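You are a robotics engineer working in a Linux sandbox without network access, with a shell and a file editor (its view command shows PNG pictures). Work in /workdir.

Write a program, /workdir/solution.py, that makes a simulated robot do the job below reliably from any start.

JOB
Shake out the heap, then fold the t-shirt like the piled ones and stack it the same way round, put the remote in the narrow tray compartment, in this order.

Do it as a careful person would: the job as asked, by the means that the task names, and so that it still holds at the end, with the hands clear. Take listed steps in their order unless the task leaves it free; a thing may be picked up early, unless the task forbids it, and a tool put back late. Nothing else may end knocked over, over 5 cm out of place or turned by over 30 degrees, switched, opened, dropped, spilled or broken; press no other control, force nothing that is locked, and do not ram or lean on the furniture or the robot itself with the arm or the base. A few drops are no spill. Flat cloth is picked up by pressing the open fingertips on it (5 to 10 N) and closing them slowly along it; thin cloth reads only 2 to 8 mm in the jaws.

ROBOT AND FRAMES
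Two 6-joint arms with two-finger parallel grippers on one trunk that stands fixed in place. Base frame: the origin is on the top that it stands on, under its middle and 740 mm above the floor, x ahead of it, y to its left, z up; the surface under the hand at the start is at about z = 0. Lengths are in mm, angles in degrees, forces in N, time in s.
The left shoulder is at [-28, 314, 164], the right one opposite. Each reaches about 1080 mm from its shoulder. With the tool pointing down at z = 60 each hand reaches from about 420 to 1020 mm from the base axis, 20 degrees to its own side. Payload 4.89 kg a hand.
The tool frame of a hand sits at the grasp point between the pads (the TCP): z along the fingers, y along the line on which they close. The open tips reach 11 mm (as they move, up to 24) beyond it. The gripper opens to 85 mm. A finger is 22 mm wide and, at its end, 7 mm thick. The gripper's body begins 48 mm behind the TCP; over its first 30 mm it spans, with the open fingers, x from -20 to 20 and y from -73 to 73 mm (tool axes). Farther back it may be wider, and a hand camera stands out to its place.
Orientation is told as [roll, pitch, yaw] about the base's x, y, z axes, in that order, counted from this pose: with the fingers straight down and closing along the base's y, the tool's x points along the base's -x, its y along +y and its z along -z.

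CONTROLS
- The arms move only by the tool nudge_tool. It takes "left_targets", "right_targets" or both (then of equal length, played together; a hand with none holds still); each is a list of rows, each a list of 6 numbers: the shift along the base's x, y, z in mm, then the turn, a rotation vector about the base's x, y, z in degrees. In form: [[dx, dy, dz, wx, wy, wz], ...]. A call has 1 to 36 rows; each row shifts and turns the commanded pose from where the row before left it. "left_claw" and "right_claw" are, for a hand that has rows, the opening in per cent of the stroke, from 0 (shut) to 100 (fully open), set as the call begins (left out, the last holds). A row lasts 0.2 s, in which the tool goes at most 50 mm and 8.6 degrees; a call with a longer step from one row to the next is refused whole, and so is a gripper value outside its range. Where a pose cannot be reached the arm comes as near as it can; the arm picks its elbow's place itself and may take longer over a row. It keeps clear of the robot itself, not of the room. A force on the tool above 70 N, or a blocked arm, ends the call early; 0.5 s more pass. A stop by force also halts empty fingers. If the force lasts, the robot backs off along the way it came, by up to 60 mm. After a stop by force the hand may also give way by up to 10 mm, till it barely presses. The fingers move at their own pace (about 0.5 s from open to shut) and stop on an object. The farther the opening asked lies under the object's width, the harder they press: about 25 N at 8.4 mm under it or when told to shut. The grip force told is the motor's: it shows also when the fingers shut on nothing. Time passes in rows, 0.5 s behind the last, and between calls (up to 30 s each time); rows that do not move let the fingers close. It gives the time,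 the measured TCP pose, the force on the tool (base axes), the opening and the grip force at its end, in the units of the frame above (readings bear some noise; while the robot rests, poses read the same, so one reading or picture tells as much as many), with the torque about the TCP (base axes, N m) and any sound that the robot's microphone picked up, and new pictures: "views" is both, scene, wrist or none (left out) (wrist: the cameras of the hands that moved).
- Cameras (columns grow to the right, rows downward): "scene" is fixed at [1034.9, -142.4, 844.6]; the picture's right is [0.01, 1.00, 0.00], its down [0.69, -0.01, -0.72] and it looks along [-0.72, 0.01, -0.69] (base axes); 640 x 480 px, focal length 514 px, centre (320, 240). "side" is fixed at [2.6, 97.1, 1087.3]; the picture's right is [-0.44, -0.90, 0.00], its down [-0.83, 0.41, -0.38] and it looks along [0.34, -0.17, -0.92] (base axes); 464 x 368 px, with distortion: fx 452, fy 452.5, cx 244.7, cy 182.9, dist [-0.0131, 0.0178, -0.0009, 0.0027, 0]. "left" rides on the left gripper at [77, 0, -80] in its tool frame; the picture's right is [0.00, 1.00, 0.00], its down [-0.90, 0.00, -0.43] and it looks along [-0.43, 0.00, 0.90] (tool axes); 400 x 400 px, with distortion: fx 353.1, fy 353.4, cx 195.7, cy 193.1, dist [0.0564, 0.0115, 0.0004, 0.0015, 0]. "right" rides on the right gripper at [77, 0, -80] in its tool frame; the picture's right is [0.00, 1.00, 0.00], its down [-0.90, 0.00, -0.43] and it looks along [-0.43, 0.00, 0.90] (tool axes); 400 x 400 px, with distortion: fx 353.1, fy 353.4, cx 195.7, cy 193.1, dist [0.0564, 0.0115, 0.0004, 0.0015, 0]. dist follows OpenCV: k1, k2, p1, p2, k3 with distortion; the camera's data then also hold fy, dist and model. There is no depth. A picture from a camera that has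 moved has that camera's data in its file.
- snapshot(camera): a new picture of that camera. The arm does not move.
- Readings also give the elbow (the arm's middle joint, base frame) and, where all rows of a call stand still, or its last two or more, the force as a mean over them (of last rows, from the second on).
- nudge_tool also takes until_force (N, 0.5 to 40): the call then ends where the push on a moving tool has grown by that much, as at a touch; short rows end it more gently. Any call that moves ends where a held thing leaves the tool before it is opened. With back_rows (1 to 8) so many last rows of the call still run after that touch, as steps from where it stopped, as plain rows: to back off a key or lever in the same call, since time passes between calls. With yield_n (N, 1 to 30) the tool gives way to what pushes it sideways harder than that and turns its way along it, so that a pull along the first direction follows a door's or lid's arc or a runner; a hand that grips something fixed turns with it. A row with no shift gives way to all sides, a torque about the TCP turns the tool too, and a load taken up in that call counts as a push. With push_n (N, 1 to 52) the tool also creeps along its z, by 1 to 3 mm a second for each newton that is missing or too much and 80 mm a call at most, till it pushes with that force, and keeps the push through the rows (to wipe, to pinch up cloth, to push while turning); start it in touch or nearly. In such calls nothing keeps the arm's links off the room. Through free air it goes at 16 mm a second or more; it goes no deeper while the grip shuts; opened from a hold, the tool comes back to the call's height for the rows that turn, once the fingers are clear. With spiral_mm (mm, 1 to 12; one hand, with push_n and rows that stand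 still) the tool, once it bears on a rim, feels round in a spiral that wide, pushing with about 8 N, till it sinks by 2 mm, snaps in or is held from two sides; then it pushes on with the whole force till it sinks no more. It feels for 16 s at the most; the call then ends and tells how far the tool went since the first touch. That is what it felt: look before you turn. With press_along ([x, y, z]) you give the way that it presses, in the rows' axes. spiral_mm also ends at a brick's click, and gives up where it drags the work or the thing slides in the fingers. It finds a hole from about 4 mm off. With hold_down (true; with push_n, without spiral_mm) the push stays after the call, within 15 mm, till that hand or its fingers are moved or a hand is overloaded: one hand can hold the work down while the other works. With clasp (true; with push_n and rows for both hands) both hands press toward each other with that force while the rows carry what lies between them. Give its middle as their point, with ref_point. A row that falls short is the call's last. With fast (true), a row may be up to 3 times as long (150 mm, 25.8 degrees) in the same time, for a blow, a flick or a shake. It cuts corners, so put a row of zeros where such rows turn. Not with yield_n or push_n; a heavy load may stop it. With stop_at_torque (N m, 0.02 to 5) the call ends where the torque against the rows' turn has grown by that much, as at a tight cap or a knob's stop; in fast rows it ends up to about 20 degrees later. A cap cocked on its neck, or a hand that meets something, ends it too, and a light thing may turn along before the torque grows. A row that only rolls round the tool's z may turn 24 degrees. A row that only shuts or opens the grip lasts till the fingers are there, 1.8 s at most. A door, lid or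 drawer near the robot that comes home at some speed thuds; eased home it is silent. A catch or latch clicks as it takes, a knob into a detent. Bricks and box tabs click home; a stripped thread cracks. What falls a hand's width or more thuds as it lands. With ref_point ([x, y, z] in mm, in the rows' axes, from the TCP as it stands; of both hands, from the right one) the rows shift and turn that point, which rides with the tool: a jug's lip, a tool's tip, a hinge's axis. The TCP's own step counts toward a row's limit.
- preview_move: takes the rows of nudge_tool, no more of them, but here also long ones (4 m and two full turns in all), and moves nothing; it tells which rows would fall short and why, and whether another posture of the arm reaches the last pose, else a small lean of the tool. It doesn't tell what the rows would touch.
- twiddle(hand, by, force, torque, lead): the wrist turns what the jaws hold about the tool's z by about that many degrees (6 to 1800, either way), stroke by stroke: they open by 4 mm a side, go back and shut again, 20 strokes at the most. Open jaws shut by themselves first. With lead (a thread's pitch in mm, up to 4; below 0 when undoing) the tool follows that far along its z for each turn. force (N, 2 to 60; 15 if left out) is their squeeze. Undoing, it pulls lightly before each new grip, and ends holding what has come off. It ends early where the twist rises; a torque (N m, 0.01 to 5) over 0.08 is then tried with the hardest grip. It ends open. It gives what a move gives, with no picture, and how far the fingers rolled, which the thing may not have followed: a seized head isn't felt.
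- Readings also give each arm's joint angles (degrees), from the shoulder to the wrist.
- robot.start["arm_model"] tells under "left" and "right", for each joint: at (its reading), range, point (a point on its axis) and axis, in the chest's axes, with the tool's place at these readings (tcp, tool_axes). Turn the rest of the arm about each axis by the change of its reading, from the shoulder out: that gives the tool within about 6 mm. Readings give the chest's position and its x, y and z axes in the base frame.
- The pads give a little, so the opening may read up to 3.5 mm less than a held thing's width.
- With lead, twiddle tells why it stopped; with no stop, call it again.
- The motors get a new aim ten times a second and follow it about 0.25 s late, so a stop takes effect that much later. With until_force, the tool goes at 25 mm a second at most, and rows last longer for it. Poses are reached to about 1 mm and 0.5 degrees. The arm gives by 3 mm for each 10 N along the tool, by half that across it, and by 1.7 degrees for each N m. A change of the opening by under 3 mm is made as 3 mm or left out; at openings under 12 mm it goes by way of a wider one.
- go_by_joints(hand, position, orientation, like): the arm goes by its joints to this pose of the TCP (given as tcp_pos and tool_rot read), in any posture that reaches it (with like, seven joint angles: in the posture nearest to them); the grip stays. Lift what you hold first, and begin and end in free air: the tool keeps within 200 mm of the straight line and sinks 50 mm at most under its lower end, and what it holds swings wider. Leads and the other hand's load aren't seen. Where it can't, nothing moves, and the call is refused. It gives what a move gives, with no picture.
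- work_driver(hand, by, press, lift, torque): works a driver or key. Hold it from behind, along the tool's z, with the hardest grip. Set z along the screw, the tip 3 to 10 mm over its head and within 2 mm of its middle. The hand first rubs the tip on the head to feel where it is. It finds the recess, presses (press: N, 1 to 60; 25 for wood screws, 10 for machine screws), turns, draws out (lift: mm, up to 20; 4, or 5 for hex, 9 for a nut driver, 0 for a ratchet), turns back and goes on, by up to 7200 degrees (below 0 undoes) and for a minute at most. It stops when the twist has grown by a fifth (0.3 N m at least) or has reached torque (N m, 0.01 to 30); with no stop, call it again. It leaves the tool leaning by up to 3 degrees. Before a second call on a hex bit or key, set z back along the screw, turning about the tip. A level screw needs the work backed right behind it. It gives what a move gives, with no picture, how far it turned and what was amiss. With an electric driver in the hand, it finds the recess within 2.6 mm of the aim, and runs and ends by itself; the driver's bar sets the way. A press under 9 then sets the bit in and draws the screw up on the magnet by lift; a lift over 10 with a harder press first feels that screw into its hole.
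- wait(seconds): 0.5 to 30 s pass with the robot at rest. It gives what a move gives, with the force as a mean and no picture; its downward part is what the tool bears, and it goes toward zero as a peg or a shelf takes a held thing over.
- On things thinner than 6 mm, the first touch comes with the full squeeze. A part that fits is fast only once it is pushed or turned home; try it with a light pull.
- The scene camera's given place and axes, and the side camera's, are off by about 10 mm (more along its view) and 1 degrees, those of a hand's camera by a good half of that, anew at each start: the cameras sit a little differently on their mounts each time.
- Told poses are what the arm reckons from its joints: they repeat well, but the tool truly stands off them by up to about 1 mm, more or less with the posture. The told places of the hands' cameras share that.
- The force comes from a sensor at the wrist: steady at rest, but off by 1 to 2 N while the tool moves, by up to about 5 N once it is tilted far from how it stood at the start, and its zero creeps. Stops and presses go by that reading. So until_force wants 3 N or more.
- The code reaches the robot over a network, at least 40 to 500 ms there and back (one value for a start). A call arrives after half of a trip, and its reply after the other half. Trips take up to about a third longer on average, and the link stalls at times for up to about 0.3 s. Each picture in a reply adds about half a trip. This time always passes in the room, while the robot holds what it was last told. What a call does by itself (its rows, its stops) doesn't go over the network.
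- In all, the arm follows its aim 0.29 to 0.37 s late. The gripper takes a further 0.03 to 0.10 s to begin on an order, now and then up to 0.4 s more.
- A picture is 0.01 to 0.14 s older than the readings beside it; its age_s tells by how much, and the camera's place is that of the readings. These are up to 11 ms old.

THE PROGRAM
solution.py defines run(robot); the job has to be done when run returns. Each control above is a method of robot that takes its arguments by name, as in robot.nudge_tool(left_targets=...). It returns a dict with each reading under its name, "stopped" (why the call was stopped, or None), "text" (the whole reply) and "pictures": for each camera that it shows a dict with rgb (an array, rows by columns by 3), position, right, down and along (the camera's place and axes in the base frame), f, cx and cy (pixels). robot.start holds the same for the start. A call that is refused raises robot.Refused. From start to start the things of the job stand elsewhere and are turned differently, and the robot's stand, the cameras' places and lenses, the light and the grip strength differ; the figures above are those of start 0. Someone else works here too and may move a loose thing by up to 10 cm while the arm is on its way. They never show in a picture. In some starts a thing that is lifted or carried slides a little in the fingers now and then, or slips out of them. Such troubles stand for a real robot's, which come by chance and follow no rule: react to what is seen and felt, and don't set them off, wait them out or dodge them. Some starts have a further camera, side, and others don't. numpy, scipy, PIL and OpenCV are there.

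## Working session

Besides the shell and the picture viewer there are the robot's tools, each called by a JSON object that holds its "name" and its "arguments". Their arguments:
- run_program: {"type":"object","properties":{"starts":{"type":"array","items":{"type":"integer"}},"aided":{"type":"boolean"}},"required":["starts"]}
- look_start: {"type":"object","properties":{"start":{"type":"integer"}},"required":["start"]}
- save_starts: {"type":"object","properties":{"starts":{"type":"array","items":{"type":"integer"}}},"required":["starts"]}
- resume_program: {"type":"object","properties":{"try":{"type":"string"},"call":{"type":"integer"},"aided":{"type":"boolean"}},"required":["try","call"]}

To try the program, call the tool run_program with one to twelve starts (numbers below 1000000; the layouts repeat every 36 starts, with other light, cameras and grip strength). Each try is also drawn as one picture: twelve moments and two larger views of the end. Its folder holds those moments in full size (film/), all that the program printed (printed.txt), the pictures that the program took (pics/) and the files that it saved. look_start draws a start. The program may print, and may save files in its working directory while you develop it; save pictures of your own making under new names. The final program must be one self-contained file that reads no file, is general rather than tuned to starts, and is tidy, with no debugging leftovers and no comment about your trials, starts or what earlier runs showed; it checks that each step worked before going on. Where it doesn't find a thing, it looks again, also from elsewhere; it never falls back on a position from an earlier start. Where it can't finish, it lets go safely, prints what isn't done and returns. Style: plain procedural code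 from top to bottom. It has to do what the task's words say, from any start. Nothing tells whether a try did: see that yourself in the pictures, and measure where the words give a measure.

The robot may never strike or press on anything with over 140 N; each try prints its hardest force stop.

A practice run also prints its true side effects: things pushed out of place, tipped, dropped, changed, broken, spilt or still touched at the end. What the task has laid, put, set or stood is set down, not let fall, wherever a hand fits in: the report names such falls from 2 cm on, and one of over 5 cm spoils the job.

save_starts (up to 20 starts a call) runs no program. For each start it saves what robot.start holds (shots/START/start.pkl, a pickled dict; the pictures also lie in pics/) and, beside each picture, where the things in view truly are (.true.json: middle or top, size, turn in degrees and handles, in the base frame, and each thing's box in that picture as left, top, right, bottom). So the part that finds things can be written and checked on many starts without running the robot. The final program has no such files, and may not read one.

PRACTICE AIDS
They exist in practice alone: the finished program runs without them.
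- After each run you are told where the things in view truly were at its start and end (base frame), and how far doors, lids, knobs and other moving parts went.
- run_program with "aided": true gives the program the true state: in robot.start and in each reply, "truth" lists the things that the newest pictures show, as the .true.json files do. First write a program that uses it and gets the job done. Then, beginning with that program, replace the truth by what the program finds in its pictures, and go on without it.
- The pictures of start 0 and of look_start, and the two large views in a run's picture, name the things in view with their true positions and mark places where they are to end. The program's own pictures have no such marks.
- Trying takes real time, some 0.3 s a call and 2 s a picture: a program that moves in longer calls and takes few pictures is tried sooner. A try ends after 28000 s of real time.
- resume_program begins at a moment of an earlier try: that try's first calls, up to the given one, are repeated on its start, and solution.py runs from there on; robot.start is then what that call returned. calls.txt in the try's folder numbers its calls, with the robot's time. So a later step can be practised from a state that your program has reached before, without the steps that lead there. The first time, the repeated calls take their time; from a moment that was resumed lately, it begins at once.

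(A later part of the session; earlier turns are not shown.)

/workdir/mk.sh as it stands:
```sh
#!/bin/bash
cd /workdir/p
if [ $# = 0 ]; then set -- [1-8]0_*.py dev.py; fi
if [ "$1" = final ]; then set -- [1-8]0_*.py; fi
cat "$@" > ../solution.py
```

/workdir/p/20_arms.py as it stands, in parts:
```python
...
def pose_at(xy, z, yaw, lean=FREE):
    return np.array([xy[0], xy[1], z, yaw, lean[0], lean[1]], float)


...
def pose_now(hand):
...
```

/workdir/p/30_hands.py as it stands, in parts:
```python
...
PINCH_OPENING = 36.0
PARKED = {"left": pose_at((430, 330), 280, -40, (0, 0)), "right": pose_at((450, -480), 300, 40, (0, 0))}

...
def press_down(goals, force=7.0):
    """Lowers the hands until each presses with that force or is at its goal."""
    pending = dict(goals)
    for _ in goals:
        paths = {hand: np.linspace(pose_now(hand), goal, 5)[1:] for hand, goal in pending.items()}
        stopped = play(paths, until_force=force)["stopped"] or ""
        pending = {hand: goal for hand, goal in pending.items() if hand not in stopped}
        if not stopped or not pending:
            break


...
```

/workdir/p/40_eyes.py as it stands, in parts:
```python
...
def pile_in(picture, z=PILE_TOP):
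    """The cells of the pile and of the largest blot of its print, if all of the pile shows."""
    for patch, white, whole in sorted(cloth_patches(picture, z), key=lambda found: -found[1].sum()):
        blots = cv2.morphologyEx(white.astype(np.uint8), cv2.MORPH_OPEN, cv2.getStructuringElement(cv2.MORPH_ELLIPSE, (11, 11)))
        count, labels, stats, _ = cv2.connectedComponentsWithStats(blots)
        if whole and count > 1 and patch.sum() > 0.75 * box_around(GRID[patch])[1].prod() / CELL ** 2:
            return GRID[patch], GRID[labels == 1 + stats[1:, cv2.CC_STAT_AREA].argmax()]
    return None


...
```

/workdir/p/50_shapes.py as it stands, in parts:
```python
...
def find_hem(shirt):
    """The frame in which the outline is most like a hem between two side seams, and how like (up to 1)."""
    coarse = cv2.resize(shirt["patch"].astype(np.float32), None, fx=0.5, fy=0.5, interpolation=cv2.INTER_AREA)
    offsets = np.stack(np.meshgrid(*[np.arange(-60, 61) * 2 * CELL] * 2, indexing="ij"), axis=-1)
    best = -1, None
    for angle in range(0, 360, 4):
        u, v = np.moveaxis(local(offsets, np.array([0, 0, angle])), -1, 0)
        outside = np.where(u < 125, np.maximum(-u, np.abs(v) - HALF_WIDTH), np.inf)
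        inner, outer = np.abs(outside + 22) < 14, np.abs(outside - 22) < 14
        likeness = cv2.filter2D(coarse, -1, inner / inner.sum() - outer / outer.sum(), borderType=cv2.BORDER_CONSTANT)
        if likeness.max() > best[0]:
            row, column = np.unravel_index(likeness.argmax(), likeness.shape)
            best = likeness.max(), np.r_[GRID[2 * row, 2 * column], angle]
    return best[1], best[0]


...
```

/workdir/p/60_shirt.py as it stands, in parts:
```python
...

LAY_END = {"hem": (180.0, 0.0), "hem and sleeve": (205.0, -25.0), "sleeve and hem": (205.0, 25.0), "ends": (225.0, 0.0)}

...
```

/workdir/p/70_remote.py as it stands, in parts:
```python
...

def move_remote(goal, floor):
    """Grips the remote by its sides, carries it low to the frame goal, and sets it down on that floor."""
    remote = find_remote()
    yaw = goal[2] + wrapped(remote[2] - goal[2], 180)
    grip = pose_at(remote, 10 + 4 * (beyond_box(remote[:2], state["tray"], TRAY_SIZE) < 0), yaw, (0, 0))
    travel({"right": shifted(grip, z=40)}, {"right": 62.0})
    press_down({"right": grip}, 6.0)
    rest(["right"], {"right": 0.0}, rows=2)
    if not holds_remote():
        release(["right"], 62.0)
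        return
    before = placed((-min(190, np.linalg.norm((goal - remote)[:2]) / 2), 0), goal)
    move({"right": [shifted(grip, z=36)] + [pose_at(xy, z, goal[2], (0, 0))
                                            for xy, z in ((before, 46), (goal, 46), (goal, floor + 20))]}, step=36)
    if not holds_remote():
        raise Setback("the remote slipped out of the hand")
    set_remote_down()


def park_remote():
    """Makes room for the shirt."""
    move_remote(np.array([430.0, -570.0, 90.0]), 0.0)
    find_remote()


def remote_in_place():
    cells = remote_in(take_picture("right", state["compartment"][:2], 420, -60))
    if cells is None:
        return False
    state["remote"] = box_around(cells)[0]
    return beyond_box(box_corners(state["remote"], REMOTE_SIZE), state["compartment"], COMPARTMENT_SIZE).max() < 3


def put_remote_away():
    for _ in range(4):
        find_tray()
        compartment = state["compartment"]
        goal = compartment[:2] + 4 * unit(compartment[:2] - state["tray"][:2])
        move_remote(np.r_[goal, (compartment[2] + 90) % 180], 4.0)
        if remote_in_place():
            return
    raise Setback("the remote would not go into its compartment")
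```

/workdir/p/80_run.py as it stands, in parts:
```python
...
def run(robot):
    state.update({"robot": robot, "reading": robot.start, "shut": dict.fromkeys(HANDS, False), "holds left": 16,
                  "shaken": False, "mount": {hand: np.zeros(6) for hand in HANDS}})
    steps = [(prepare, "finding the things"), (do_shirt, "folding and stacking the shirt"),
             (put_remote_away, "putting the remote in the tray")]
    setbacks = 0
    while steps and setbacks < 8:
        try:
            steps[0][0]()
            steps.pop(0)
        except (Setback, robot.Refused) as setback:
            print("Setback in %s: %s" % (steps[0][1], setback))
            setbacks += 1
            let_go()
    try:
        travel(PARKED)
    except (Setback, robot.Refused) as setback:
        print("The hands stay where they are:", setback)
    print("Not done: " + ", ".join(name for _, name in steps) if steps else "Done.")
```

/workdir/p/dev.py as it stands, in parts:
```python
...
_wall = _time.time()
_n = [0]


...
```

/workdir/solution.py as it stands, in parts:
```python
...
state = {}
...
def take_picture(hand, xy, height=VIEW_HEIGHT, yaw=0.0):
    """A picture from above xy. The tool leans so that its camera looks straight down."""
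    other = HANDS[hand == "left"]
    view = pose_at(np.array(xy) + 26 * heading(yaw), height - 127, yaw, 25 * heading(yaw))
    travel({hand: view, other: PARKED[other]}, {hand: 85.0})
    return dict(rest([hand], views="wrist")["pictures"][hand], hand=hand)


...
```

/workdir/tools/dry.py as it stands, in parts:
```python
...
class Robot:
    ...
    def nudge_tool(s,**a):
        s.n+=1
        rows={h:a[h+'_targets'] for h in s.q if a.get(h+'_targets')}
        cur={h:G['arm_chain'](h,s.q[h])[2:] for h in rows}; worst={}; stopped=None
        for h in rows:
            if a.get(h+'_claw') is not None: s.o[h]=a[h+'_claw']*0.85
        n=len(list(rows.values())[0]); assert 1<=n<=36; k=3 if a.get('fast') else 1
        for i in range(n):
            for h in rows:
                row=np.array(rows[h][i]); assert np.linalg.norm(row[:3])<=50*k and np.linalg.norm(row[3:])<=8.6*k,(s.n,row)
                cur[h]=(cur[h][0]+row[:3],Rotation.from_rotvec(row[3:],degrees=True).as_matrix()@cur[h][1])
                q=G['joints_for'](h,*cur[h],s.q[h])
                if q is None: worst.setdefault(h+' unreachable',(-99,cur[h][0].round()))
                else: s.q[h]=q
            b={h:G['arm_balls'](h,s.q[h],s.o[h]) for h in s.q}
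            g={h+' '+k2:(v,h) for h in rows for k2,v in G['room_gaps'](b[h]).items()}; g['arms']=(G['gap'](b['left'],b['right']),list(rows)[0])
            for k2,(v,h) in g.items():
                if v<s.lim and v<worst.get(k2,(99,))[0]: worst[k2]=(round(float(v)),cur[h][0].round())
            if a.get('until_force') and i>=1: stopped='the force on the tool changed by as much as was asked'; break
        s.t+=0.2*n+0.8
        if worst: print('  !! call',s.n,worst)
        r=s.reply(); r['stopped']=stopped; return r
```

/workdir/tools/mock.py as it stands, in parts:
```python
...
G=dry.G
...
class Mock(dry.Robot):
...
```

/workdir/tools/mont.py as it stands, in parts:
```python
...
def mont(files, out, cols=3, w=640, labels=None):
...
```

```bash
cd /workdir && python3 - <<'E'
def sub(f,a,b,n=1):
    s=open(f).read(); assert s.count(a)>=1,(f,a); open(f,'w').write(s.replace(a,b))
sub('p/50_shapes.py','for angle in range(0, 360, 4):','for angle in range(-180, 180, 4):')
sub('p/70_remote.py','take_picture("right", state["compartment"][:2], 420, -60)','take_picture("left", state["compartment"][:2], 420)')
sub('tools/dry.py',"if a.get('until_force') and i>=1:","if a.get('until_force') and i>=1 and min(c[0][2] for c in cur.values())>200:")
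E
./mk.sh; cat > /tmp/t.py <<'E'
import sys; sys.path.insert(0,'/workdir/tools')
import mock, numpy as np, mont, cv2, geo
M={}; exec(compile(open('/workdir/solution.py').read(),'solution','exec'),M)
r=mock.Mock(0,['003_start0/pics/001_right.png'])
M['state'].update({"robot": r, "reading": r.start, "shut": dict.fromkeys(M['HANDS'], False), "mount": {h: np.zeros(6) for h in M['HANDS']}})
ims=[]
li=M['landmark_in']; G=M['GRID']
def show(p):
    c=np.nan_to_num(M['colours_at'](p,G,46)).astype(np.uint8); f=M['pile_in'](p)
    if f:
        ij=((f[1]-G[0,0])/2).astype(int); c[ij[:,0],ij[:,1],1:]//=2
    ims.append(c[110:270,440:600,::-1].copy())
def l(p):
    show(p); return li(p)
M['landmark_in']=l
M['calibrate']('left')
show(dict(mock.TR,hand='left'))
mont.mont(ims,'/workdir/viz/a.png',4,320)
E
python3 /tmp/t.py | head -9
```

```text
      calib n=6 max 2.5 [-0.5  0.4 -0.7 -0.7 -0.  -1.   1.3 -1.2 -1.   1.8  0.9  0.7]
   MOUNT left [-2.36  1.53 -5.58  1.21  0.2   0.18]
  calibrated     c=0 t=29 w=2 | l [383, 273, 273, 0, 25, 0] F=[0, 0, 0] o=85.0 g=0 | r [450, -480, 300, 40, 0, 0] F=[0, 0, 0] o=85.0 g=0 | 
```

View /workdir/viz/a.png

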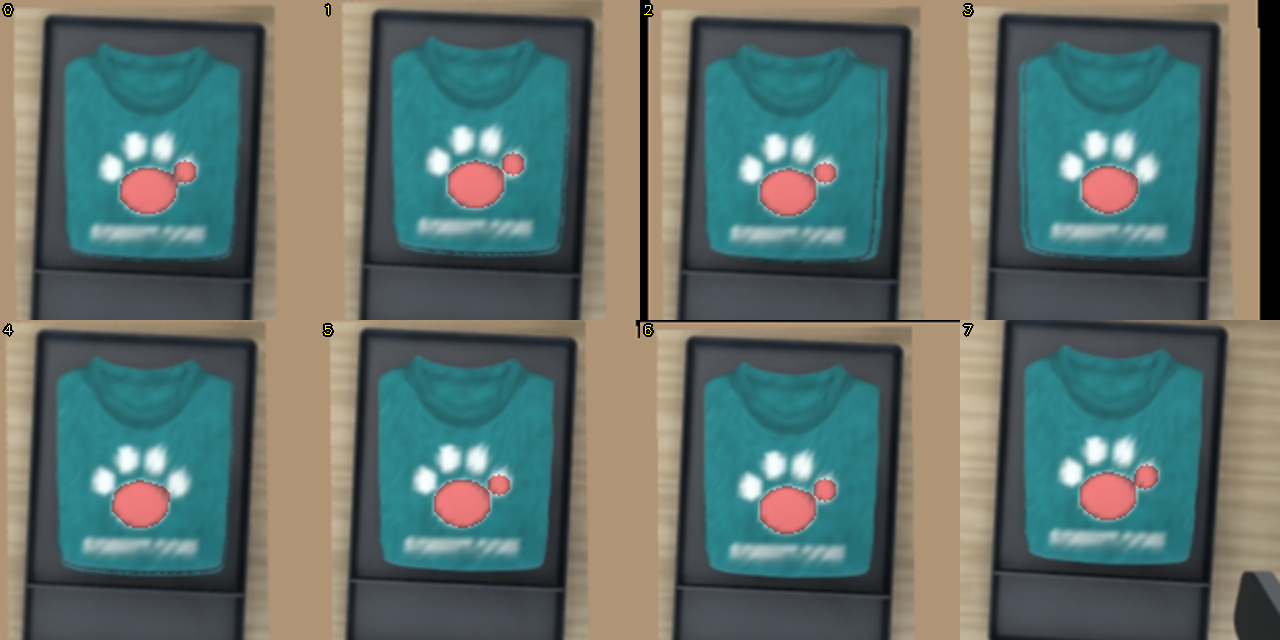

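```bash
cd /workdir && sed -i 's/MORPH_ELLIPSE, (11, 11)/MORPH_ELLIPSE, (17, 17)/' p/40_eyes.py && ./mk.sh; timeout 200 python3 tools/mock.py 0 2>&1 | sed -E 's/F=\[[^]]*\]//g' | cut -c1-170 | grep -vE "LOOK|area|slack|taut" | sed -n '1,8p;24,60p'; for s in 3 27 31; do timeout 200 python3 tools/mock.py $s 2>&1 | grep -E '!!|Setback|Done|done' | cut -c1-200 | head; done
```

```text
      calib n=6 max 1.1 [ 0.   0.1  0.2 -0.1 -0.2  0.2  0.2  0.  -0.2 -0.1  0.1 -0.1]
   MOUNT left [ 2.34 -4.27  2.36  0.38 -0.24  0.4 ]
  calibrated     c=14 t=29 w=2 | l [386, 267, 273, 0, 25, 0]  o=85.0 g=0 | r [450, -480, 300, 40, 0, 0]  o=85.0 g=0 | 
      calib n=6 max 1.0 [ 0.  -0.  -0.1 -0.2  0.   0.   0.2 -0.1 -0.2  0.1  0.   0.3]
   MOUNT right [-2.87  2.83 -2.54 -0.51  0.29  0.27]
  calibrated     c=28 t=57 w=3 | l [430, 330, 280, -40, 0, 0]  o=85.0 g=0 | r [477, -532, 273, 0, 25, 0]  o=85.0 g=0 | 
   REMOTE [ 448.4 -531.5   69.4] []
   TRAY c=34 pile [303.5 271.4  -1.2] [221. 182.] print [342. 267.] tray [328.4 263.9  -3.2] comp [463.2 256.4  -3.2]
   FOLD SIDE -1
  pinch True     c=79 t=177 w=11 | l [150, -286, 4, -188, 35, -5]  o=4.0 g=25 | r [408, -371, 6, 7, 45, 5]  o=4.0 g=25 | 
  release        c=80 t=180 w=11 | l [166, -172, 11, -188, 7, 11]  o=4.0 g=25 | r [434, -184, 11, 7, 7, 11]  o=4.0 g=25 | 
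      strip [ 543.4 -213.    -7.9] size [394. 183.]
  !! call 86 {'left table': (17, array([194., -89.,  23.]))}
  !! call 87 {'left table': (17, array([194., -89.,  23.]))}
  pinch True     c=87 t=196 w=12 | l [191, -106, 6, -98, 6, 45]  o=4.0 g=25 | r [157, -230, 2, 82, 3, 24]  o=4.0 g=25 | 
  release        c=88 t=201 w=12 | l [448, -141, 36, -98, 37, 15]  o=4.0 g=25 | r [447, -270, 36, 82, 32, -25]  o=4.0 g=25 | 
   TRAY c=92 pile [303.5 271.6  -1.2] [221. 183.] print [342. 267.] tray [328.4 264.   -3.2] comp [463.2 256.4  -3.2]
      true [] []
      strip [ 535.4 -208.2   -8.3] size [208. 186.]
  pinch True     c=97 t=219 w=13 | l [357, -121, 2, -98, 3, 24]  o=4.0 g=25 | r [338, -240, 0, 82, -2, -12]  o=4.0 g=25 | 
  release        c=99 t=228 w=14 | l [392, 332, 56, -91, 26, 0]  o=4.0 g=25 | r [387, 207, 56, 89, -19, -11]  o=4.0 g=25 | 
   TRAY c=103 pile [303. 273.   0.] [222. 182.] print [342. 267.] tray [328.9 263.9  -3. ] comp [463.8 256.8  -3. ]
      true [] []
   REMOTE [ 448.4 -531.5   69.4] []
  !! call 111 {'arms': (17, array([468., 257.,  70.]))}
  remote down    c=111 t=255 w=15 | l [430, 330, 280, -40, 0, 0]  o=85.0 g=0 | r [468, 256, 24, 87, 0, 0]  o=39.0 g=25 | 
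Setback in putting the remote in the tray: the arms have no room for a move
  let go         c=113 t=257 w=15 | l [430, 330, 280, -40, 0, 0]  o=85.0 g=0 | r [468, 256, 3, 87, 0, 0]  o=47.0 g=0 | 
Traceback (most recent call last):
  File "solution", line 1057, in run
  File "solution", line 1010, in put_remote_away
  File "solution", line 988, in move_remote
  File "solution", line 1096, in outer
  File "solution", line 969, in set_remote_down
  File "solution", line 280, in move
  File "solution", line 271, in follow
Setback: the arms have no room for a move

  !! call 115 {'arms': (11, array([429., 330., 304.]))}
   TRAY c=117 pile [303. 273.   0.] [222. 182.] print [342. 267.] tray [328.9 263.9  -3. ] comp [463.8 256.8  -3. ]
      true [] []
Setback in putting the remote in the tray: the arms have no room for a move
  let go         c=127 t=283 w=17 | l [430, 330, 280, -40, 0, 0]  o=85.0 g=0 | r [476, 0, 458, 0, 25, 0]  o=85.0 g=0 | 
Traceback (most recent call last):
  File "solution", line 1057, in run
  !! call 86 {'left table': (17, array([194., -91.,  23.]))}
Setback in putting the remote in the tray: the arms have no room for a move
Setback: the arms have no room for a move
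  !! call 115 {'arms': (12, array([429., 330., 304.]))}
Setback in putting the remote in the tray: the arms have no room for a move
Setback: the arms have no room for a move
Setback in putting the remote in the tray: the arms have no room for a move
Setback: the arms have no room for a move
  !! call 86 {'left table': (17, array([194., -89.,  23.]))}
  !! call 87 {'left table': (17, array([193., -89.,  23.]))}
  !! call 111 {'arms': (17, array([467., 255.,  70.]))}
Setback in putting the remote in the tray: the arms have no room for a move
Setback: the arms have no room for a move
  !! call 115 {'arms': (12, array([429., 330., 304.]))}
Setback in putting the remote in the tray: the arms have no room for a move
Setback: the arms have no room for a move
Setback in putting the remote in the tray: the arms have no room for a move
Setback: the arms have no room for a move
  !! call 86 {'left table': (17, array([194., -89.,  23.]))}
  !! call 87 {'left table': (17, array([194., -89.,  23.]))}
  !! call 111 {'arms': (17, array([468., 257.,  70.]))}
Setback in putting the remote in the tray: the arms have no room for a move
Setback: the arms have no room for a move
  !! call 115 {'arms': (11, array([429., 330., 304.]))}
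Setback in putting the remote in the tray: the arms have no room for a move
Setback: the arms have no room for a move
Setback in putting the remote in the tray: the arms have no room for a move
Setback: the arms have no room for a move
```

```bash
cd /workdir && python3 - <<'E'
def sub(f,a,b,n=1):
    s=open(f).read(); assert s.count(a)>=1,(f,a); open(f,'w').write(s.replace(a,b))
sub('p/30_hands.py','pose_at((430, 330), 280, -40, (0, 0))','pose_at((450, 470), 280, -20, (0, 0))')
sub('p/30_hands.py','''        paths = {hand: np.linspace(pose_now(hand), goal, 5)[1:] for hand, goal in pending.items()}
''','''        rows = max(1 + int(abs(pose_now(hand)[2] - goal[2]) / 3.2) for hand, goal in pending.items())
        paths = {hand: np.linspace(pose_now(hand), goal, rows + 1)[1:] for hand, goal in pending.items()}
''')
sub('p/70_remote.py','''[pose_at(xy, z, goal[2], (0, 0))
                                            for xy, z in ((before, 46), (goal, 46), (goal, floor + 20))]}''','''[pose_at(xy, 46, goal[2], (0, 0)) for xy in (before, goal)]}''')
sub('p/70_remote.py','def move_remote(goal, floor):','def move_remote(goal):')
sub('p/70_remote.py','sets it down on that floor','sets it down')
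sub('p/70_remote.py',', 90.0]), 0.0)',', 90.0]))')
sub('p/70_remote.py','% 180], 4.0)','% 180])')
sub('p/80_run.py','"holds left": 16','"holds left": MOST_HOLDS')
sub('p/60_shirt.py','LAY_END =','MOST_HOLDS = 18\nLAY_END =')
sub('p/dev.py','_n = [0]','_n = [0]\nMOST_HOLDS = 8')
E
./mk.sh; timeout 200 python3 tools/mock.py 5 2>&1 | grep -E '!!|Setback|Done|done|end  ' | cut -c1-200 | head
```

```text
  !! call 86 {'left table': (17, array([193., -89.,  23.]))}
  !! call 87 {'left table': (17, array([193., -89.,  23.]))}
Done.
  end            c=117 t=274 w=15 | l [450, 470, 280, -20, 0, 0] F=[0, 0, 0] o=85.0 g=0 | r [450, -480, 300, 40, 0, 0] F=[0, 0, 0] o=47.0 g=0 | 
```

{"name": "run_program", "arguments": {"starts": [0,1,2,3,4,5,6,7,8,9,10,11], "aided": true}}

```text
start 0: the program ran to its end; ended at 406 s after 167 calls; force stops 0; side effects: none; picture: runs/013_start0/film.png
truly, at the start (base frame, mm): teal t-shirt middle [351.0, -204.0, 32.0], its own corners (two of the hem, then the upper outer ends) [[436.0, -189.0, 2.0], [359.0, -208.0, 1.0], [303.0, -106.0, 1.0], [408.0, -278.0, 1.0]], the middle of its top edge [261.0, -177.0, 2.0], 20% lying open; remote middle [447.0, -530.0, 13.0], turned 69.0 degrees; narrow tray compartment top [474.0, 258.0, 4.0], turned 87.0 degrees; folded t-shirt middle [305.0, 270.0, 35.0], turned 88.0 degrees; show tray middle [339.0, 265.0, 12.0], turned 87.0 degrees; folded t-shirt middle [298.0, 271.0, 14.0], turned 86.0 degrees
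truly, at the end (base frame, mm): teal t-shirt middle [328.0, 274.0, 63.0], its own corners (two of the hem, then the upper outer ends) [[275.0, 270.0, 47.0], [251.0, 298.0, 49.0], [270.0, 264.0, 75.0], [265.0, 274.0, 59.0]], the middle of its top edge [210.0, 277.0, 47.0], 26% lying open; remote middle [479.0, 258.0, 17.0], turned 87.0 degrees; narrow tray compartment top [475.0, 258.0, 4.0], turned 87.0 degrees; folded t-shirt middle [307.0, 270.0, 35.0], turned 88.0 degrees; show tray middle [341.0, 265.0, 12.0], turned 87.0 degrees; folded t-shirt middle [299.0, 271.0, 14.0], turned 86.0 degrees
 body [ 158.9 -105.1   -2.2] misfit 2.6
   FOLD SIDE -1
  pinch True     c=124 t=296 w=1790 | l [171, -246, 11, -182, 35, -1] F=[0, -1, 4] o=4.0 g=24 | r [492, -295, 4, -2, 12, -1] F=[0, 2, 10] o=3.6 g=25 | 
  release        c=125 t=298 w=1831 | l [175, -137, 13, -182, 13, 0] F=[-1, -2, 7] o=4.0 g=25 | r [498, -138, 10, -2, 7, 12] F=[-1, -2, 6] o=3.2 g=25 | 
  LOOK 9         c=129 t=309 w=1903 | l [450, 470, 280, -20, 0, 0] F=[0, 0, 0] o=22.0 g=0 | r [450, -164, 457, 0, 25, 0] F=[0, -1, -2] o=85.1 g=0 | 
      own [[188, -101, 46], [219, -137, 6], [486, -137, 8], [506, -129, 11]] neck [564, -119, -2] open 0.44 top 50.0
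      area 63456 print 0
      strip [ 5.697e+02 -1.206e+02 -5.000e-01] size [406. 184.]
  pinch True     c=133 t=320 w=1993 | l [197, -78, 14, -90, 0, 45] F=[0, 1, 1] o=4.0 g=25 | r [188, -160, 4, 89, 0, 0] F=[1, 1, 5] o=6.8 g=21 | 
  release        c=134 t=325 w=2057 | l [475, -81, 35, -91, 35, 20] F=[1, -2, -2] o=3.6 g=25 | r [483, -163, 34, 89, 35, -20] F=[-2, 0, -3] o=6.8 g=20 | 
   TRAY c=138 pile [306.7 270.5  -1.8] [226. 186.] print [348. 268.] tray [338.7 267.5  -3.3] comp [473.5 259.8  -3.3]
      true [('narrow', [474.0, 258.0, 4.0], 87.0)] []
  LOOK 10        c=140 t=337 w=2106 | l [450, 469, 280, -20, 0, 0] F=[0, 0, 0] o=85.1 g=0 | r [450, -165, 458, 0, 25, 0] F=[-1, 0, -2] o=85.1 g=0 | 
      own [[522, -114, 16], [475, -133, 33], [476, -138, 6], [495, -131, 5]] neck [555, -120, 2] open 0.26 top 52.0
      area 37056 print 0
      strip [ 562.6 -122.5   -1.8] size [219. 187.]
  pinch True     c=147 t=355 w=2333 | l [365, -61, 10, -92, 0, 24] F=[1, 0, 5] o=7.2 g=25 | r [364, -173, 9, 88, -1, -12] F=[0, 0, 2] o=6.8 g=25 | 
  release        c=149 t=363 w=2459 | l [394, 326, 58, -92, 13, 0] F=[-3, -2, 7] o=7.2 g=25 | r [392, 211, 60, 88, -26, -23] F=[-3, 1, 6] o=6.8 g=25 | 
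   TRAY c=153 pile [306. 278.   0.] [240. 196.] print [339. 268.] tray [339.1 266.9  -3. ] comp [473.9 259.9  -3. ]
      true [('narrow', [474.0, 258.0, 4.0], 87.0)] [([327.0, 274.0, 63.0], [[416.0, 195.0, 68.0], [421.0, 347.0, 65.0], [220.0, 367.0, 49.0], [228.0, 183.0, 47.0]], [209.0, 277.0, 47.0])]
   REMOTE [ 448.  -530.    69.4] [([447.0, -530.0, 13.0], 69.0)]
  remote down    c=161 t=392 w=2540 | l [450, 470, 280, -20, 0, 0] F=[0, 0, 0] o=84.7 g=0 | r [478, 259, 45, 87, 0, 0] F=[0, 0, -2] o=40.1 g=25 | 
Done.
  end            c=167 t=406 w=2572 | l [450, 470, 280, -20, 0, 0] F=[0, 0, -1] o=84.7 g=0 | r [451, -480, 300, 40, 0, 0] F=[0, 1, 0] o=47.1 g=0 |

start 1: the program ran to its end; ended at 437 s after 203 calls; force stops 0; side effects: none; picture: runs/013_start1/film.png
truly, at the start (base frame, mm): teal t-shirt middle [353.0, -186.0, 32.0], its own corners (two of the hem, then the upper outer ends) [[268.0, -201.0, 2.0], [345.0, -182.0, 1.0], [401.0, -284.0, 1.0], [296.0, -112.0, 1.0]], the middle of its top edge [443.0, -213.0, 2.0], 20% lying open; remote middle [473.0, -537.0, 13.0], turned 67.0 degrees; narrow tray compartment top [462.0, 220.0, 4.0], turned 93.0 degrees; shop rag middle [717.0, -972.0, 221.0], its own corners [[606.0, -858.0, 221.0], [601.0, -1076.0, 221.0], [821.0, -1082.0, 221.0], [826.0, -864.0, 221.0]], 100% lying open; folded t-shirt middle [293.0, 213.0, 35.0], turned 94.0 degrees; show tray middle [328.0, 212.0, 12.0], turned 93.0 degrees; folded t-shirt middle [283.0, 208.0, 14.0], turned 92.0 degrees
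truly, at the end (base frame, mm): teal t-shirt middle [310.0, 218.0, 63.0], its own corners (two of the hem, then the upper outer ends) [[225.0, 187.0, 47.0], [224.0, 255.0, 47.0], [298.0, 221.0, 65.0], [279.0, 276.0, 69.0]], the middle of its top edge [209.0, 189.0, 47.0], 24% lying open; remote middle [473.0, -537.0, 13.0], turned 67.0 degrees; narrow tray compartment top [462.0, 220.0, 4.0], turned 93.0 degrees; folded t-shirt middle [294.0, 213.0, 35.0], turned 94.0 degrees; show tray middle [328.0, 212.0, 12.0], turned 93.0 degrees; folded t-shirt middle [283.0, 208.0, 14.0], turned 92.0 degrees
 follow
    raise Setback("the arms have no room for a move")
<run_path>.Setback: the arms have no room for a move

   TRAY c=188 pile [295.1 216.7   6.3] [237. 191.] print [330. 207.] tray [326.8 212.2   3.3] comp [461.6 220.1   3.3]
      true [('narrow', [462.0, 220.0, 4.0], 93.0)] [([310.0, 218.0, 63.0], [[405.0, 152.0, 64.0], [392.0, 294.0, 73.0], [195.0, 290.0, 56.0], [222.0, 120.0, 52.0]], [209.0, 189.0, 47.0])]
   REMOTE [ 472.9 -536.    67.4] [([473.0, -537.0, 13.0], 67.0)]
Setback in putting the remote in the tray: the arms have no room for a move
  let go         c=192 t=420 w=2517 | l [450, 470, 280, -20, 0, 0] F=[0, 0, 0] o=85.2 g=0 | r [508, -536, 264, 0, 25, 0] F=[0, 1, 2] o=84.8 g=0 | 
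e_remote(np.r_[goal, (compartment[2] + 90) % 180])
    ~~~~~~~~~~~^^^^^^^^^^^^^^^^^^^^^^^^^^^^^^^^^^^^^^^^^^
  File "solution.py", line 979, in move_remote
    travel({"right": shifted(grip, z=40)}, {"right": 62.0})
    ~~~~~~^^^^^^^^^^^^^^^^^^^^^^^^^^^^^^^^^^^^^^^^^^^^^^^^^
  File "solution.py", line 328, in travel
    return follow(best[1], jaws)
  File "solution.py", line 271, in follow
    raise Setback("the arms have no room for a move")
<run_path>.Setback: the arms have no room for a move

   TRAY c=196 pile [295.  216.4   6. ] [238. 190.] print [330. 207.] tray [327.6 212.8   3.5] comp [462.4 221.    3.5]
      true [('narrow', [462.0, 220.0, 4.0], 93.0)] [([310.0, 218.0, 63.0], [[405.0, 152.0, 64.0], [392.0, 294.0, 73.0], [195.0, 290.0, 56.0], [222.0, 120.0, 52.0]], [209.0, 189.0, 47.0])]
   REMOTE [ 472.9 -536.    67.4] [([473.0, -537.0, 13.0], 67.0)]
Setback in putting the remote in the tray: the arms have no room for a move
  let go         c=200 t=432 w=2535 | l [451, 471, 280, -20, 0, 0] F=[-1, 0, 0] o=85.2 g=0 | r [509, -537, 263, 0, 25, 0] F=[-1, 1, 1] o=84.8 g=0 | 
e_remote(np.r_[goal, (compartment[2] + 90) % 180])
    ~~~~~~~~~~~^^^^^^^^^^^^^^^^^^^^^^^^^^^^^^^^^^^^^^^^^^
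  File "solution.py", line 979, in move_remote
    travel({"right": shifted(grip, z=40)}, {"right": 62.0})
    ~~~~~~^^^^^^^^^^^^^^^^^^^^^^^^^^^^^^^^^^^^^^^^^^^^^^^^^
  File "solution.py", line 328, in travel
    return follow(best[1], jaws)
  File "solution.py", line 271, in follow
    raise Setback("the arms have no room for a move")
<run_path>.Setback: the arms have no room for a move

Not done: putting the remote in the tray
  end            c=203 t=437 w=2541 | l [450, 470, 280, -20, 0, 0] F=[0, -1, -1] o=85.2 g=0 | r [450, -480, 300, 40, 0, 0] F=[0, 0, 0] o=84.8 g=0 |

start 2: the program ran to its end; ended at 432 s after 157 calls; force stops 0; side effects: none; picture: runs/013_start2/film.png
truly, at the start (base frame, mm): teal t-shirt middle [353.0, -186.0, 32.0], its own corners (two of the hem, then the upper outer ends) [[268.0, -201.0, 2.0], [345.0, -182.0, 1.0], [401.0, -284.0, 1.0], [296.0, -112.0, 1.0]], the middle of its top edge [443.0, -213.0, 2.0], 20% lying open; remote middle [469.0, -542.0, 13.0], turned 83.0 degrees; narrow tray compartment top [451.0, 226.0, 4.0], turned 76.0 degrees
truly, at the end (base frame, mm): teal t-shirt middle [302.0, 265.0, 59.0], its own corners (two of the hem, then the upper outer ends) [[211.0, 221.0, 57.0], [211.0, 311.0, 48.0], [254.0, 216.0, 75.0], [289.0, 330.0, 55.0]], the middle of its top edge [197.0, 278.0, 48.0], 25% lying open; remote middle [454.0, 226.0, 17.0], turned 76.0 degrees; narrow tray compartment top [451.0, 226.0, 4.0], turned 76.0 degrees; folded t-shirt middle [288.0, 269.0, 35.0], turned 77.0 degrees; show tray middle [320.0, 258.0, 12.0], turned 76.0 degrees; folded t-shirt middle [280.0, 273.0, 14.0], turned 75.0 degrees
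body [ 160.7 -159.     2.6] misfit 3.3
   FOLD SIDE -1
  pinch True     c=117 t=312 w=1975 | l [179, -297, 10, -177, 35, 2] F=[2, -2, 3] o=3.5 g=38 | r [467, -379, 6, 3, 24, 1] F=[-1, 1, 5] o=2.7 g=38 | 
  release        c=118 t=317 w=2040 | l [173, -190, 10, -177, 6, 11] F=[0, -2, 2] o=3.5 g=38 | r [454, -105, 11, 3, 6, 12] F=[-1, -1, 3] o=2.7 g=38 | 
  LOOK 8         c=122 t=328 w=2082 | l [450, 470, 281, -20, 0, 0] F=[0, 0, 0] o=21.4 g=0 | r [450, -165, 458, 0, 25, 0] F=[-1, 0, -1] o=85.0 g=0 | 
      own [[175, -160, 19], [212, -178, 11], [472, -204, 18], [463, -90, 26]] neck [562, -151, 1] open 0.44 top 36.0
      area 62792 print 0
      strip [ 576.5 -147.4    3.1] size [422. 166.]
  pinch True     c=126 t=340 w=2166 | l [187, -127, 14, -87, -2, 45] F=[1, -2, 6] o=3.1 g=38 | r [181, -225, 11, 108, -8, 23] F=[-1, 1, 5] o=2.3 g=38 | 
  release        c=127 t=345 w=2254 | l [495, -110, 35, -87, 34, 22] F=[2, -2, 1] o=2.7 g=38 | r [511, -207, 35, 108, 36, -18] F=[0, -1, -1] o=2.3 g=38 | 
   TRAY c=131 pile [289.  268.1 -12.5] [226. 186.] print [329. 258.] tray [319.4 257.3 -14. ] comp [450.4 224.5 -14. ]
      true [('narrow', [451.0, 226.0, 4.0], 76.0)] []
  LOOK 9         c=133 t=359 w=2313 | l [450, 471, 280, -20, 0, 0] F=[0, -1, 0] o=85.0 g=0 | r [451, -165, 458, 0, 25, 0] F=[-1, 0, -1] o=85.0 g=0 | 
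      own [[554, -154, 15], [506, -151, 25], [459, -207, 14], [450, -87, 16]] neck [549, -152, 2] open 0.23 top 48.0
      area 32904 print 0
      strip [ 563.2 -150.4    1.4] size [211. 168.]
  pinch True     c=137 t=370 w=2403 | l [367, -103, 9, -89, 0, 12] F=[0, -1, 7] o=7.0 g=26 | r [374, -210, 11, 91, 0, -24] F=[0, 0, 6] o=5.5 g=38 | 
  release        c=139 t=380 w=2525 | l [382, 305, 58, -103, 14, 0] F=[-1, -2, 5] o=6.6 g=25 | r [363, 194, 61, 78, -6, -34] F=[-4, 2, 9] o=5.5 g=38 | 
   TRAY c=143 pile [286.8 267.7  -8.1] [235. 198.] print [323. 255.] tray [319.6 257.8 -14.1] comp [450.5 224.8 -14.1]
      true [('narrow', [451.0, 226.0, 4.0], 76.0)] [([302.0, 265.0, 59.0], [[404.0, 324.0, 67.0], [205.0, 367.0, 65.0], [189.0, 204.0, 66.0], [377.0, 171.0, 61.0]], [197.0, 278.0, 48.0])]
   REMOTE [ 468.4 -543.    83.7] [([469.0, -542.0, 13.0], 83.0)]
  remote down    c=151 t=417 w=2623 | l [451, 471, 280, -20, 0, 0] F=[1, -1, 0] o=84.6 g=0 | r [453, 225, 46, 76, 0, 0] F=[-1, 0, -1] o=40.2 g=37 | 
Done.
  end            c=157 t=432 w=2646 | l [450, 470, 280, -20, 0, 0] F=[1, -1, 0] o=84.6 g=0 | r [450, -479, 300, 40, 0, 0] F=[-1, 0, 0] o=47.2 g=0 |

start 3: the program ran to its end; ended at 426 s after 178 calls; force stops 0; side effects: none; picture: runs/013_start3/film.png
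truly, at the start (base frame, mm): teal t-shirt middle [349.0, -181.0, 32.0], its own corners (two of the hem, then the upper outer ends) [[359.0, -138.0, 1.0], [378.0, -187.0, 2.0], [361.0, -294.0, 1.0], [295.0, -143.0, 1.0]], the middle of its top edge [347.0, -216.0, 43.0], 19% lying open; remote middle [411.0, -495.0, 13.0], turned 102.0 degrees; narrow tray compartment top [487.0, 232.0, 4.0], turned 86.0 degrees; show tray middle [352.0, 242.0, 12.0], turned 86.0 degrees; folded t-shirt middle [318.0, 247.0, 35.0], turned 86.0 degrees
truly, at the end (base frame, mm): teal t-shirt middle [328.0, -130.0, 6.0], its own corners (two of the hem, then the upper outer ends) [[561.0, -2.0, 5.0], [524.0, -294.0, 6.0], [169.0, -323.0, 11.0], [246.0, -100.0, 12.0]], the middle of its top edge [166.0, -71.0, 2.0], 82% lying open; remote middle [411.0, -495.0, 13.0], turned 102.0 degrees; narrow tray compartment top [487.0, 232.0, 4.0], turned 86.0 degrees; folded t-shirt middle [318.0, 247.0, 35.0], turned 86.0 degrees; show tray middle [352.0, 242.0, 12.0], turned 86.0 degrees; folded t-shirt middle [311.0, 249.0, 14.0], turned 85.0 degrees
725 | l [169, 10, 235, -15, 13, 0] F=[0, 0, 1] o=50.9 g=0 | r [182, -317, 233, 0, 20, 34] F=[1, 0, 1] o=50.9 g=0 | stopped in row 2 (right hand): the arm w
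Traceback (most recent call last):
  File "solution.py", line 1058, in run
    steps[0][0]()
    ~~~~~~~~~~~^^
  File "solution.py", line 1047, in do_shirt
    fold_and_stack(*shake_out())
                    ~~~~~~~~~^^
  File "solution.py", line 840, in shake_out
    raise Setback("the shirt would not lie flat")
<run_path>.Setback: the shirt would not lie flat

Setback in folding and stacking the shirt: the shirt would not lie flat
  let go         c=171 t=416 w=2727 | l [170, 10, 235, -15, 13, 0] F=[0, 0, 0] o=57.6 g=0 | r [182, -317, 233, 0, 20, 34] F=[1, 0, 1] o=58.1 g=0 | 
Traceback (most recent call last):
  File "solution.py", line 1058, in run
    steps[0][0]()
    ~~~~~~~~~~~^^
  File "solution.py", line 1047, in do_shirt
    fold_and_stack(*shake_out())
                    ~~~~~~~~~^^
  File "solution.py", line 840, in shake_out
    raise Setback("the shirt would not lie flat")
<run_path>.Setback: the shirt would not lie flat

Setback in folding and stacking the shirt: the shirt would not lie flat
  let go         c=173 t=418 w=2729 | l [170, 10, 235, -15, 13, 0] F=[0, 0, 1] o=64.8 g=0 | r [182, -317, 233, 0, 20, 34] F=[1, 0, 1] o=64.8 g=0 | 
Traceback (most recent call last):
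  File "solution.py", line 1058, in run
    steps[0][0]()
    ~~~~~~~~~~~^^
  File "solution.py", line 1047, in do_shirt
    fold_and_stack(*shake_out())
                    ~~~~~~~~~^^
  File "solution.py", line 840, in shake_out
    raise Setback("the shirt would not lie flat")
<run_path>.Setback: the shirt would not lie flat

Setback in folding and stacking the shirt: the shirt would not lie flat
  let go         c=175 t=420 w=2731 | l [170, 10, 235, -15, 13, 0] F=[0, 0, 1] o=71.5 g=0 | r [182, -317, 233, 0, 20, 34] F=[1, 0, 1] o=72.0 g=0 | 
Traceback (most recent call last):
  File "solution.py", line 1058, in run
    steps[0][0]()
    ~~~~~~~~~~~^^
  File "solution.py", line 1047, in do_shirt
    fold_and_stack(*shake_out())
                    ~~~~~~~~~^^
  File "solution.py", line 840, in shake_out
    raise Setback("the shirt would not lie flat")
<run_path>.Setback: the shirt would not lie flat

Not done: folding and stacking the shirt, putting the remote in the tray
  end            c=178 t=426 w=2737 | l [450, 470, 280, -20, 0, 0] F=[0, 0, 0] o=78.7 g=0 | r [450, -480, 300, 40, 0, 0] F=[0, 0, 0] o=78.7 g=0 |

start 4: the program ran to its end; ended at 358 s after 152 calls; force stops 0; side effects: none; picture: runs/013_start4/film.png
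truly, at the start (base frame, mm): teal t-shirt middle [355.0, -209.0, 32.0], its own corners (two of the hem, then the upper outer ends) [[345.0, -252.0, 1.0], [326.0, -203.0, 2.0], [343.0, -96.0, 1.0], [409.0, -247.0, 1.0]], the middle of its top edge [357.0, -174.0, 43.0], 19% lying open; remote middle [498.0, -492.0, 13.0], turned 104.0 degrees; narrow tray compartment top [470.0, 275.0, 4.0], turned 93.0 degrees
truly, at the end (base frame, mm): teal t-shirt middle [324.0, -136.0, 7.0], its own corners (two of the hem, then the upper outer ends) [[172.0, -224.0, 19.0], [193.0, 7.0, 13.0], [473.0, -13.0, 15.0], [352.0, -250.0, 1.0]], the middle of its top edge [515.0, -176.0, 2.0], 69% lying open; remote middle [498.0, -492.0, 13.0], turned 104.0 degrees; narrow tray compartment top [470.0, 275.0, 4.0], turned 93.0 degrees; folded t-shirt middle [301.0, 269.0, 35.0], turned 93.0 degrees; show tray middle [335.0, 268.0, 12.0], turned 93.0 degrees; folded t-shirt middle [291.0, 265.0, 14.0], turned 92.0 degrees
e flat
  let go         c=143 t=345 w=2311 | l [170, 4, 247, -1, 13, 0] F=[0, 0, 0] o=57.9 g=0 | r [169, -248, 246, -1, 26, 22] F=[0, -1, 0] o=57.6 g=0 | 
Traceback (most recent call last):
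  File "solution.py", line 1058, in run
    steps[0][0]()
    ~~~~~~~~~~~^^
  File "solution.py", line 1047, in do_shirt
    fold_and_stack(*shake_out())
                    ~~~~~~~~~^^
  File "solution.py", line 840, in shake_out
    raise Setback("the shirt would not lie flat")
<run_path>.Setback: the shirt would not lie flat

Setback in folding and stacking the shirt: the shirt would not lie flat
  let go         c=145 t=347 w=2314 | l [170, 4, 247, -1, 13, 0] F=[0, 0, 0] o=65.3 g=0 | r [169, -248, 246, -1, 26, 22] F=[0, -1, 0] o=64.8 g=0 | 
Traceback (most recent call last):
  File "solution.py", line 1058, in run
    steps[0][0]()
    ~~~~~~~~~~~^^
  File "solution.py", line 1047, in do_shirt
    fold_and_stack(*shake_out())
                    ~~~~~~~~~^^
  File "solution.py", line 840, in shake_out
    raise Setback("the shirt would not lie flat")
<run_path>.Setback: the shirt would not lie flat

Setback in folding and stacking the shirt: the shirt would not lie flat
  let go         c=147 t=350 w=2317 | l [170, 4, 247, -1, 13, 0] F=[0, 0, -1] o=72.0 g=0 | r [169, -248, 246, -1, 26, 22] F=[0, 0, 0] o=71.5 g=0 | 
Traceback (most recent call last):
  File "solution.py", line 1058, in run
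    steps[0][0]()
    ~~~~~~~~~~~^^
  File "solution.py", line 1047, in do_shirt
    fold_and_stack(*shake_out())
                    ~~~~~~~~~^^
  File "solution.py", line 840, in shake_out
    raise Setback("the shirt would not lie flat")
<run_path>.Setback: the shirt would not lie flat

Setback in folding and stacking the shirt: the shirt would not lie flat
  let go         c=149 t=352 w=2320 | l [170, 4, 247, -1, 13, 0] F=[0, 0, 0] o=79.2 g=0 | r [169, -248, 246, -1, 26, 22] F=[0, -1, 0] o=78.7 g=0 | 
Traceback (most recent call last):
  File "solution.py", line 1058, in run
    steps[0][0]()
    ~~~~~~~~~~~^^
  File "solution.py", line 1047, in do_shirt
    fold_and_stack(*shake_out())
                    ~~~~~~~~~^^
  File "solution.py", line 840, in shake_out
    raise Setback("the shirt would not lie flat")
<run_path>.Setback: the shirt would not lie flat

Not done: folding and stacking the shirt, putting the remote in the tray
  end            c=152 t=358 w=2327 | l [450, 470, 280, -20, 0, 0] F=[0, 0, 0] o=85.1 g=0 | r [451, -480, 301, 40, 0, 0] F=[0, 1, -1] o=85.1 g=0 |

start 5: the program ran to its end; ended at 428 s after 172 calls; force stops 0; side effects: none; picture: runs/013_start5/film.png
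truly, at the start (base frame, mm): teal t-shirt middle [353.0, -186.0, 32.0], its own corners (two of the hem, then the upper outer ends) [[268.0, -201.0, 2.0], [345.0, -182.0, 1.0], [401.0, -284.0, 1.0], [296.0, -112.0, 1.0]], the middle of its top edge [443.0, -213.0, 2.0], 20% lying open; remote middle [462.0, -492.0, 13.0], turned 126.0 degrees; narrow tray compartment top [483.0, 208.0, 4.0], turned 88.0 degrees; folded t-shirt middle [314.0, 215.0, 35.0], turned 89.0 degrees; show tray middle [348.0, 212.0, 12.0], turned 88.0 degrees; folded t-shirt middle [306.0, 215.0, 14.0], turned 87.0 degrees; shop rag middle [717.0, -972.0, 221.0], its own corners [[606.0, -858.0, 221.0], [601.0, -1076.0, 221.0], [821.0, -1082.0, 221.0], [826.0, -864.0, 221.0]], 100% lying open
truly, at the end (base frame, mm): teal t-shirt middle [386.0, -172.0, 9.0], its own corners (two of the hem, then the upper outer ends) [[177.0, -239.0, 6.0], [158.0, -120.0, 2.0], [429.0, -87.0, 1.0], [527.0, -238.0, 25.0]], the middle of its top edge [545.0, -163.0, 28.0], 69% lying open; remote middle [462.0, -492.0, 13.0], turned 126.0 degrees; narrow tray compartment top [483.0, 208.0, 4.0], turned 88.0 degrees; folded t-shirt middle [314.0, 215.0, 35.0], turned 89.0 degrees; show tray middle [348.0, 212.0, 12.0], turned 88.0 degrees; folded t-shirt middle [306.0, 215.0, 14.0], turned 87.0 degrees
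let go         c=163 t=412 w=2529 | l [170, -34, 247, 0, 13, 0] F=[1, -1, -1] o=50.9 g=0 | r [170, -314, 247, 15, 26, 23] F=[1, -2, 2] o=51.5 g=0 | 
Traceback (most recent call last):
  File "solution.py", line 1058, in run
    steps[0][0]()
    ~~~~~~~~~~~^^
  File "solution.py", line 1047, in do_shirt
    fold_and_stack(*shake_out())
                    ~~~~~~~~~^^
  File "solution.py", line 840, in shake_out
    raise Setback("the shirt would not lie flat")
<run_path>.Setback: the shirt would not lie flat

Setback in folding and stacking the shirt: the shirt would not lie flat
  let go         c=165 t=415 w=2532 | l [170, -34, 247, 0, 13, 0] F=[1, -1, -1] o=57.6 g=0 | r [170, -313, 248, 15, 26, 23] F=[1, -2, 2] o=58.4 g=0 | 
Traceback (most recent call last):
  File "solution.py", line 1058, in run
    steps[0][0]()
    ~~~~~~~~~~~^^
  File "solution.py", line 1047, in do_shirt
    fold_and_stack(*shake_out())
                    ~~~~~~~~~^^
  File "solution.py", line 840, in shake_out
    raise Setback("the shirt would not lie flat")
<run_path>.Setback: the shirt would not lie flat

Setback in folding and stacking the shirt: the shirt would not lie flat
  let go         c=167 t=417 w=2535 | l [170, -34, 247, 0, 13, 0] F=[1, 0, -1] o=64.8 g=0 | r [170, -313, 248, 15, 26, 23] F=[0, -2, 2] o=65.6 g=0 | 
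Traceback (most recent call last):
  File "solution.py", line 1058, in run
    steps[0][0]()
    ~~~~~~~~~~~^^
  File "solution.py", line 1047, in do_shirt
    fold_and_stack(*shake_out())
                    ~~~~~~~~~^^
  File "solution.py", line 840, in shake_out
    raise Setback("the shirt would not lie flat")
<run_path>.Setback: the shirt would not lie flat

Setback in folding and stacking the shirt: the shirt would not lie flat
  let go         c=169 t=420 w=2538 | l [170, -34, 247, 0, 13, 0] F=[1, 0, -1] o=71.5 g=0 | r [170, -313, 248, 15, 26, 23] F=[1, -2, 2] o=72.3 g=0 | 
Traceback (most recent call last):
  File "solution.py", line 1058, in run
    steps[0][0]()
    ~~~~~~~~~~~^^
  File "solution.py", line 1047, in do_shirt
    fold_and_stack(*shake_out())
                    ~~~~~~~~~^^
  File "solution.py", line 840, in shake_out
    raise Setback("the shirt would not lie flat")
<run_path>.Setback: the shirt would not lie flat

Not done: folding and stacking the shirt, putting the remote in the tray
  end            c=172 t=428 w=2547 | l [449, 471, 279, -20, 0, 0] F=[0, 0, 0] o=78.7 g=0 | r [450, -480, 299, 40, 0, 0] F=[0, 0, 1] o=79.5 g=0 |

start 6: the program ran to its end; ended at 356 s after 156 calls; force stops 0; side effects: none; picture: runs/013_start6/film.png
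truly, at the start (base frame, mm): teal t-shirt middle [351.0, -204.0, 32.0], its own corners (two of the hem, then the upper outer ends) [[436.0, -189.0, 2.0], [359.0, -208.0, 1.0], [303.0, -106.0, 1.0], [408.0, -278.0, 1.0]], the middle of its top edge [261.0, -177.0, 2.0], 20% lying open; remote middle [447.0, -535.0, 13.0], turned 79.0 degrees; narrow tray compartment top [450.0, 262.0, 4.0], turned 104.0 degrees
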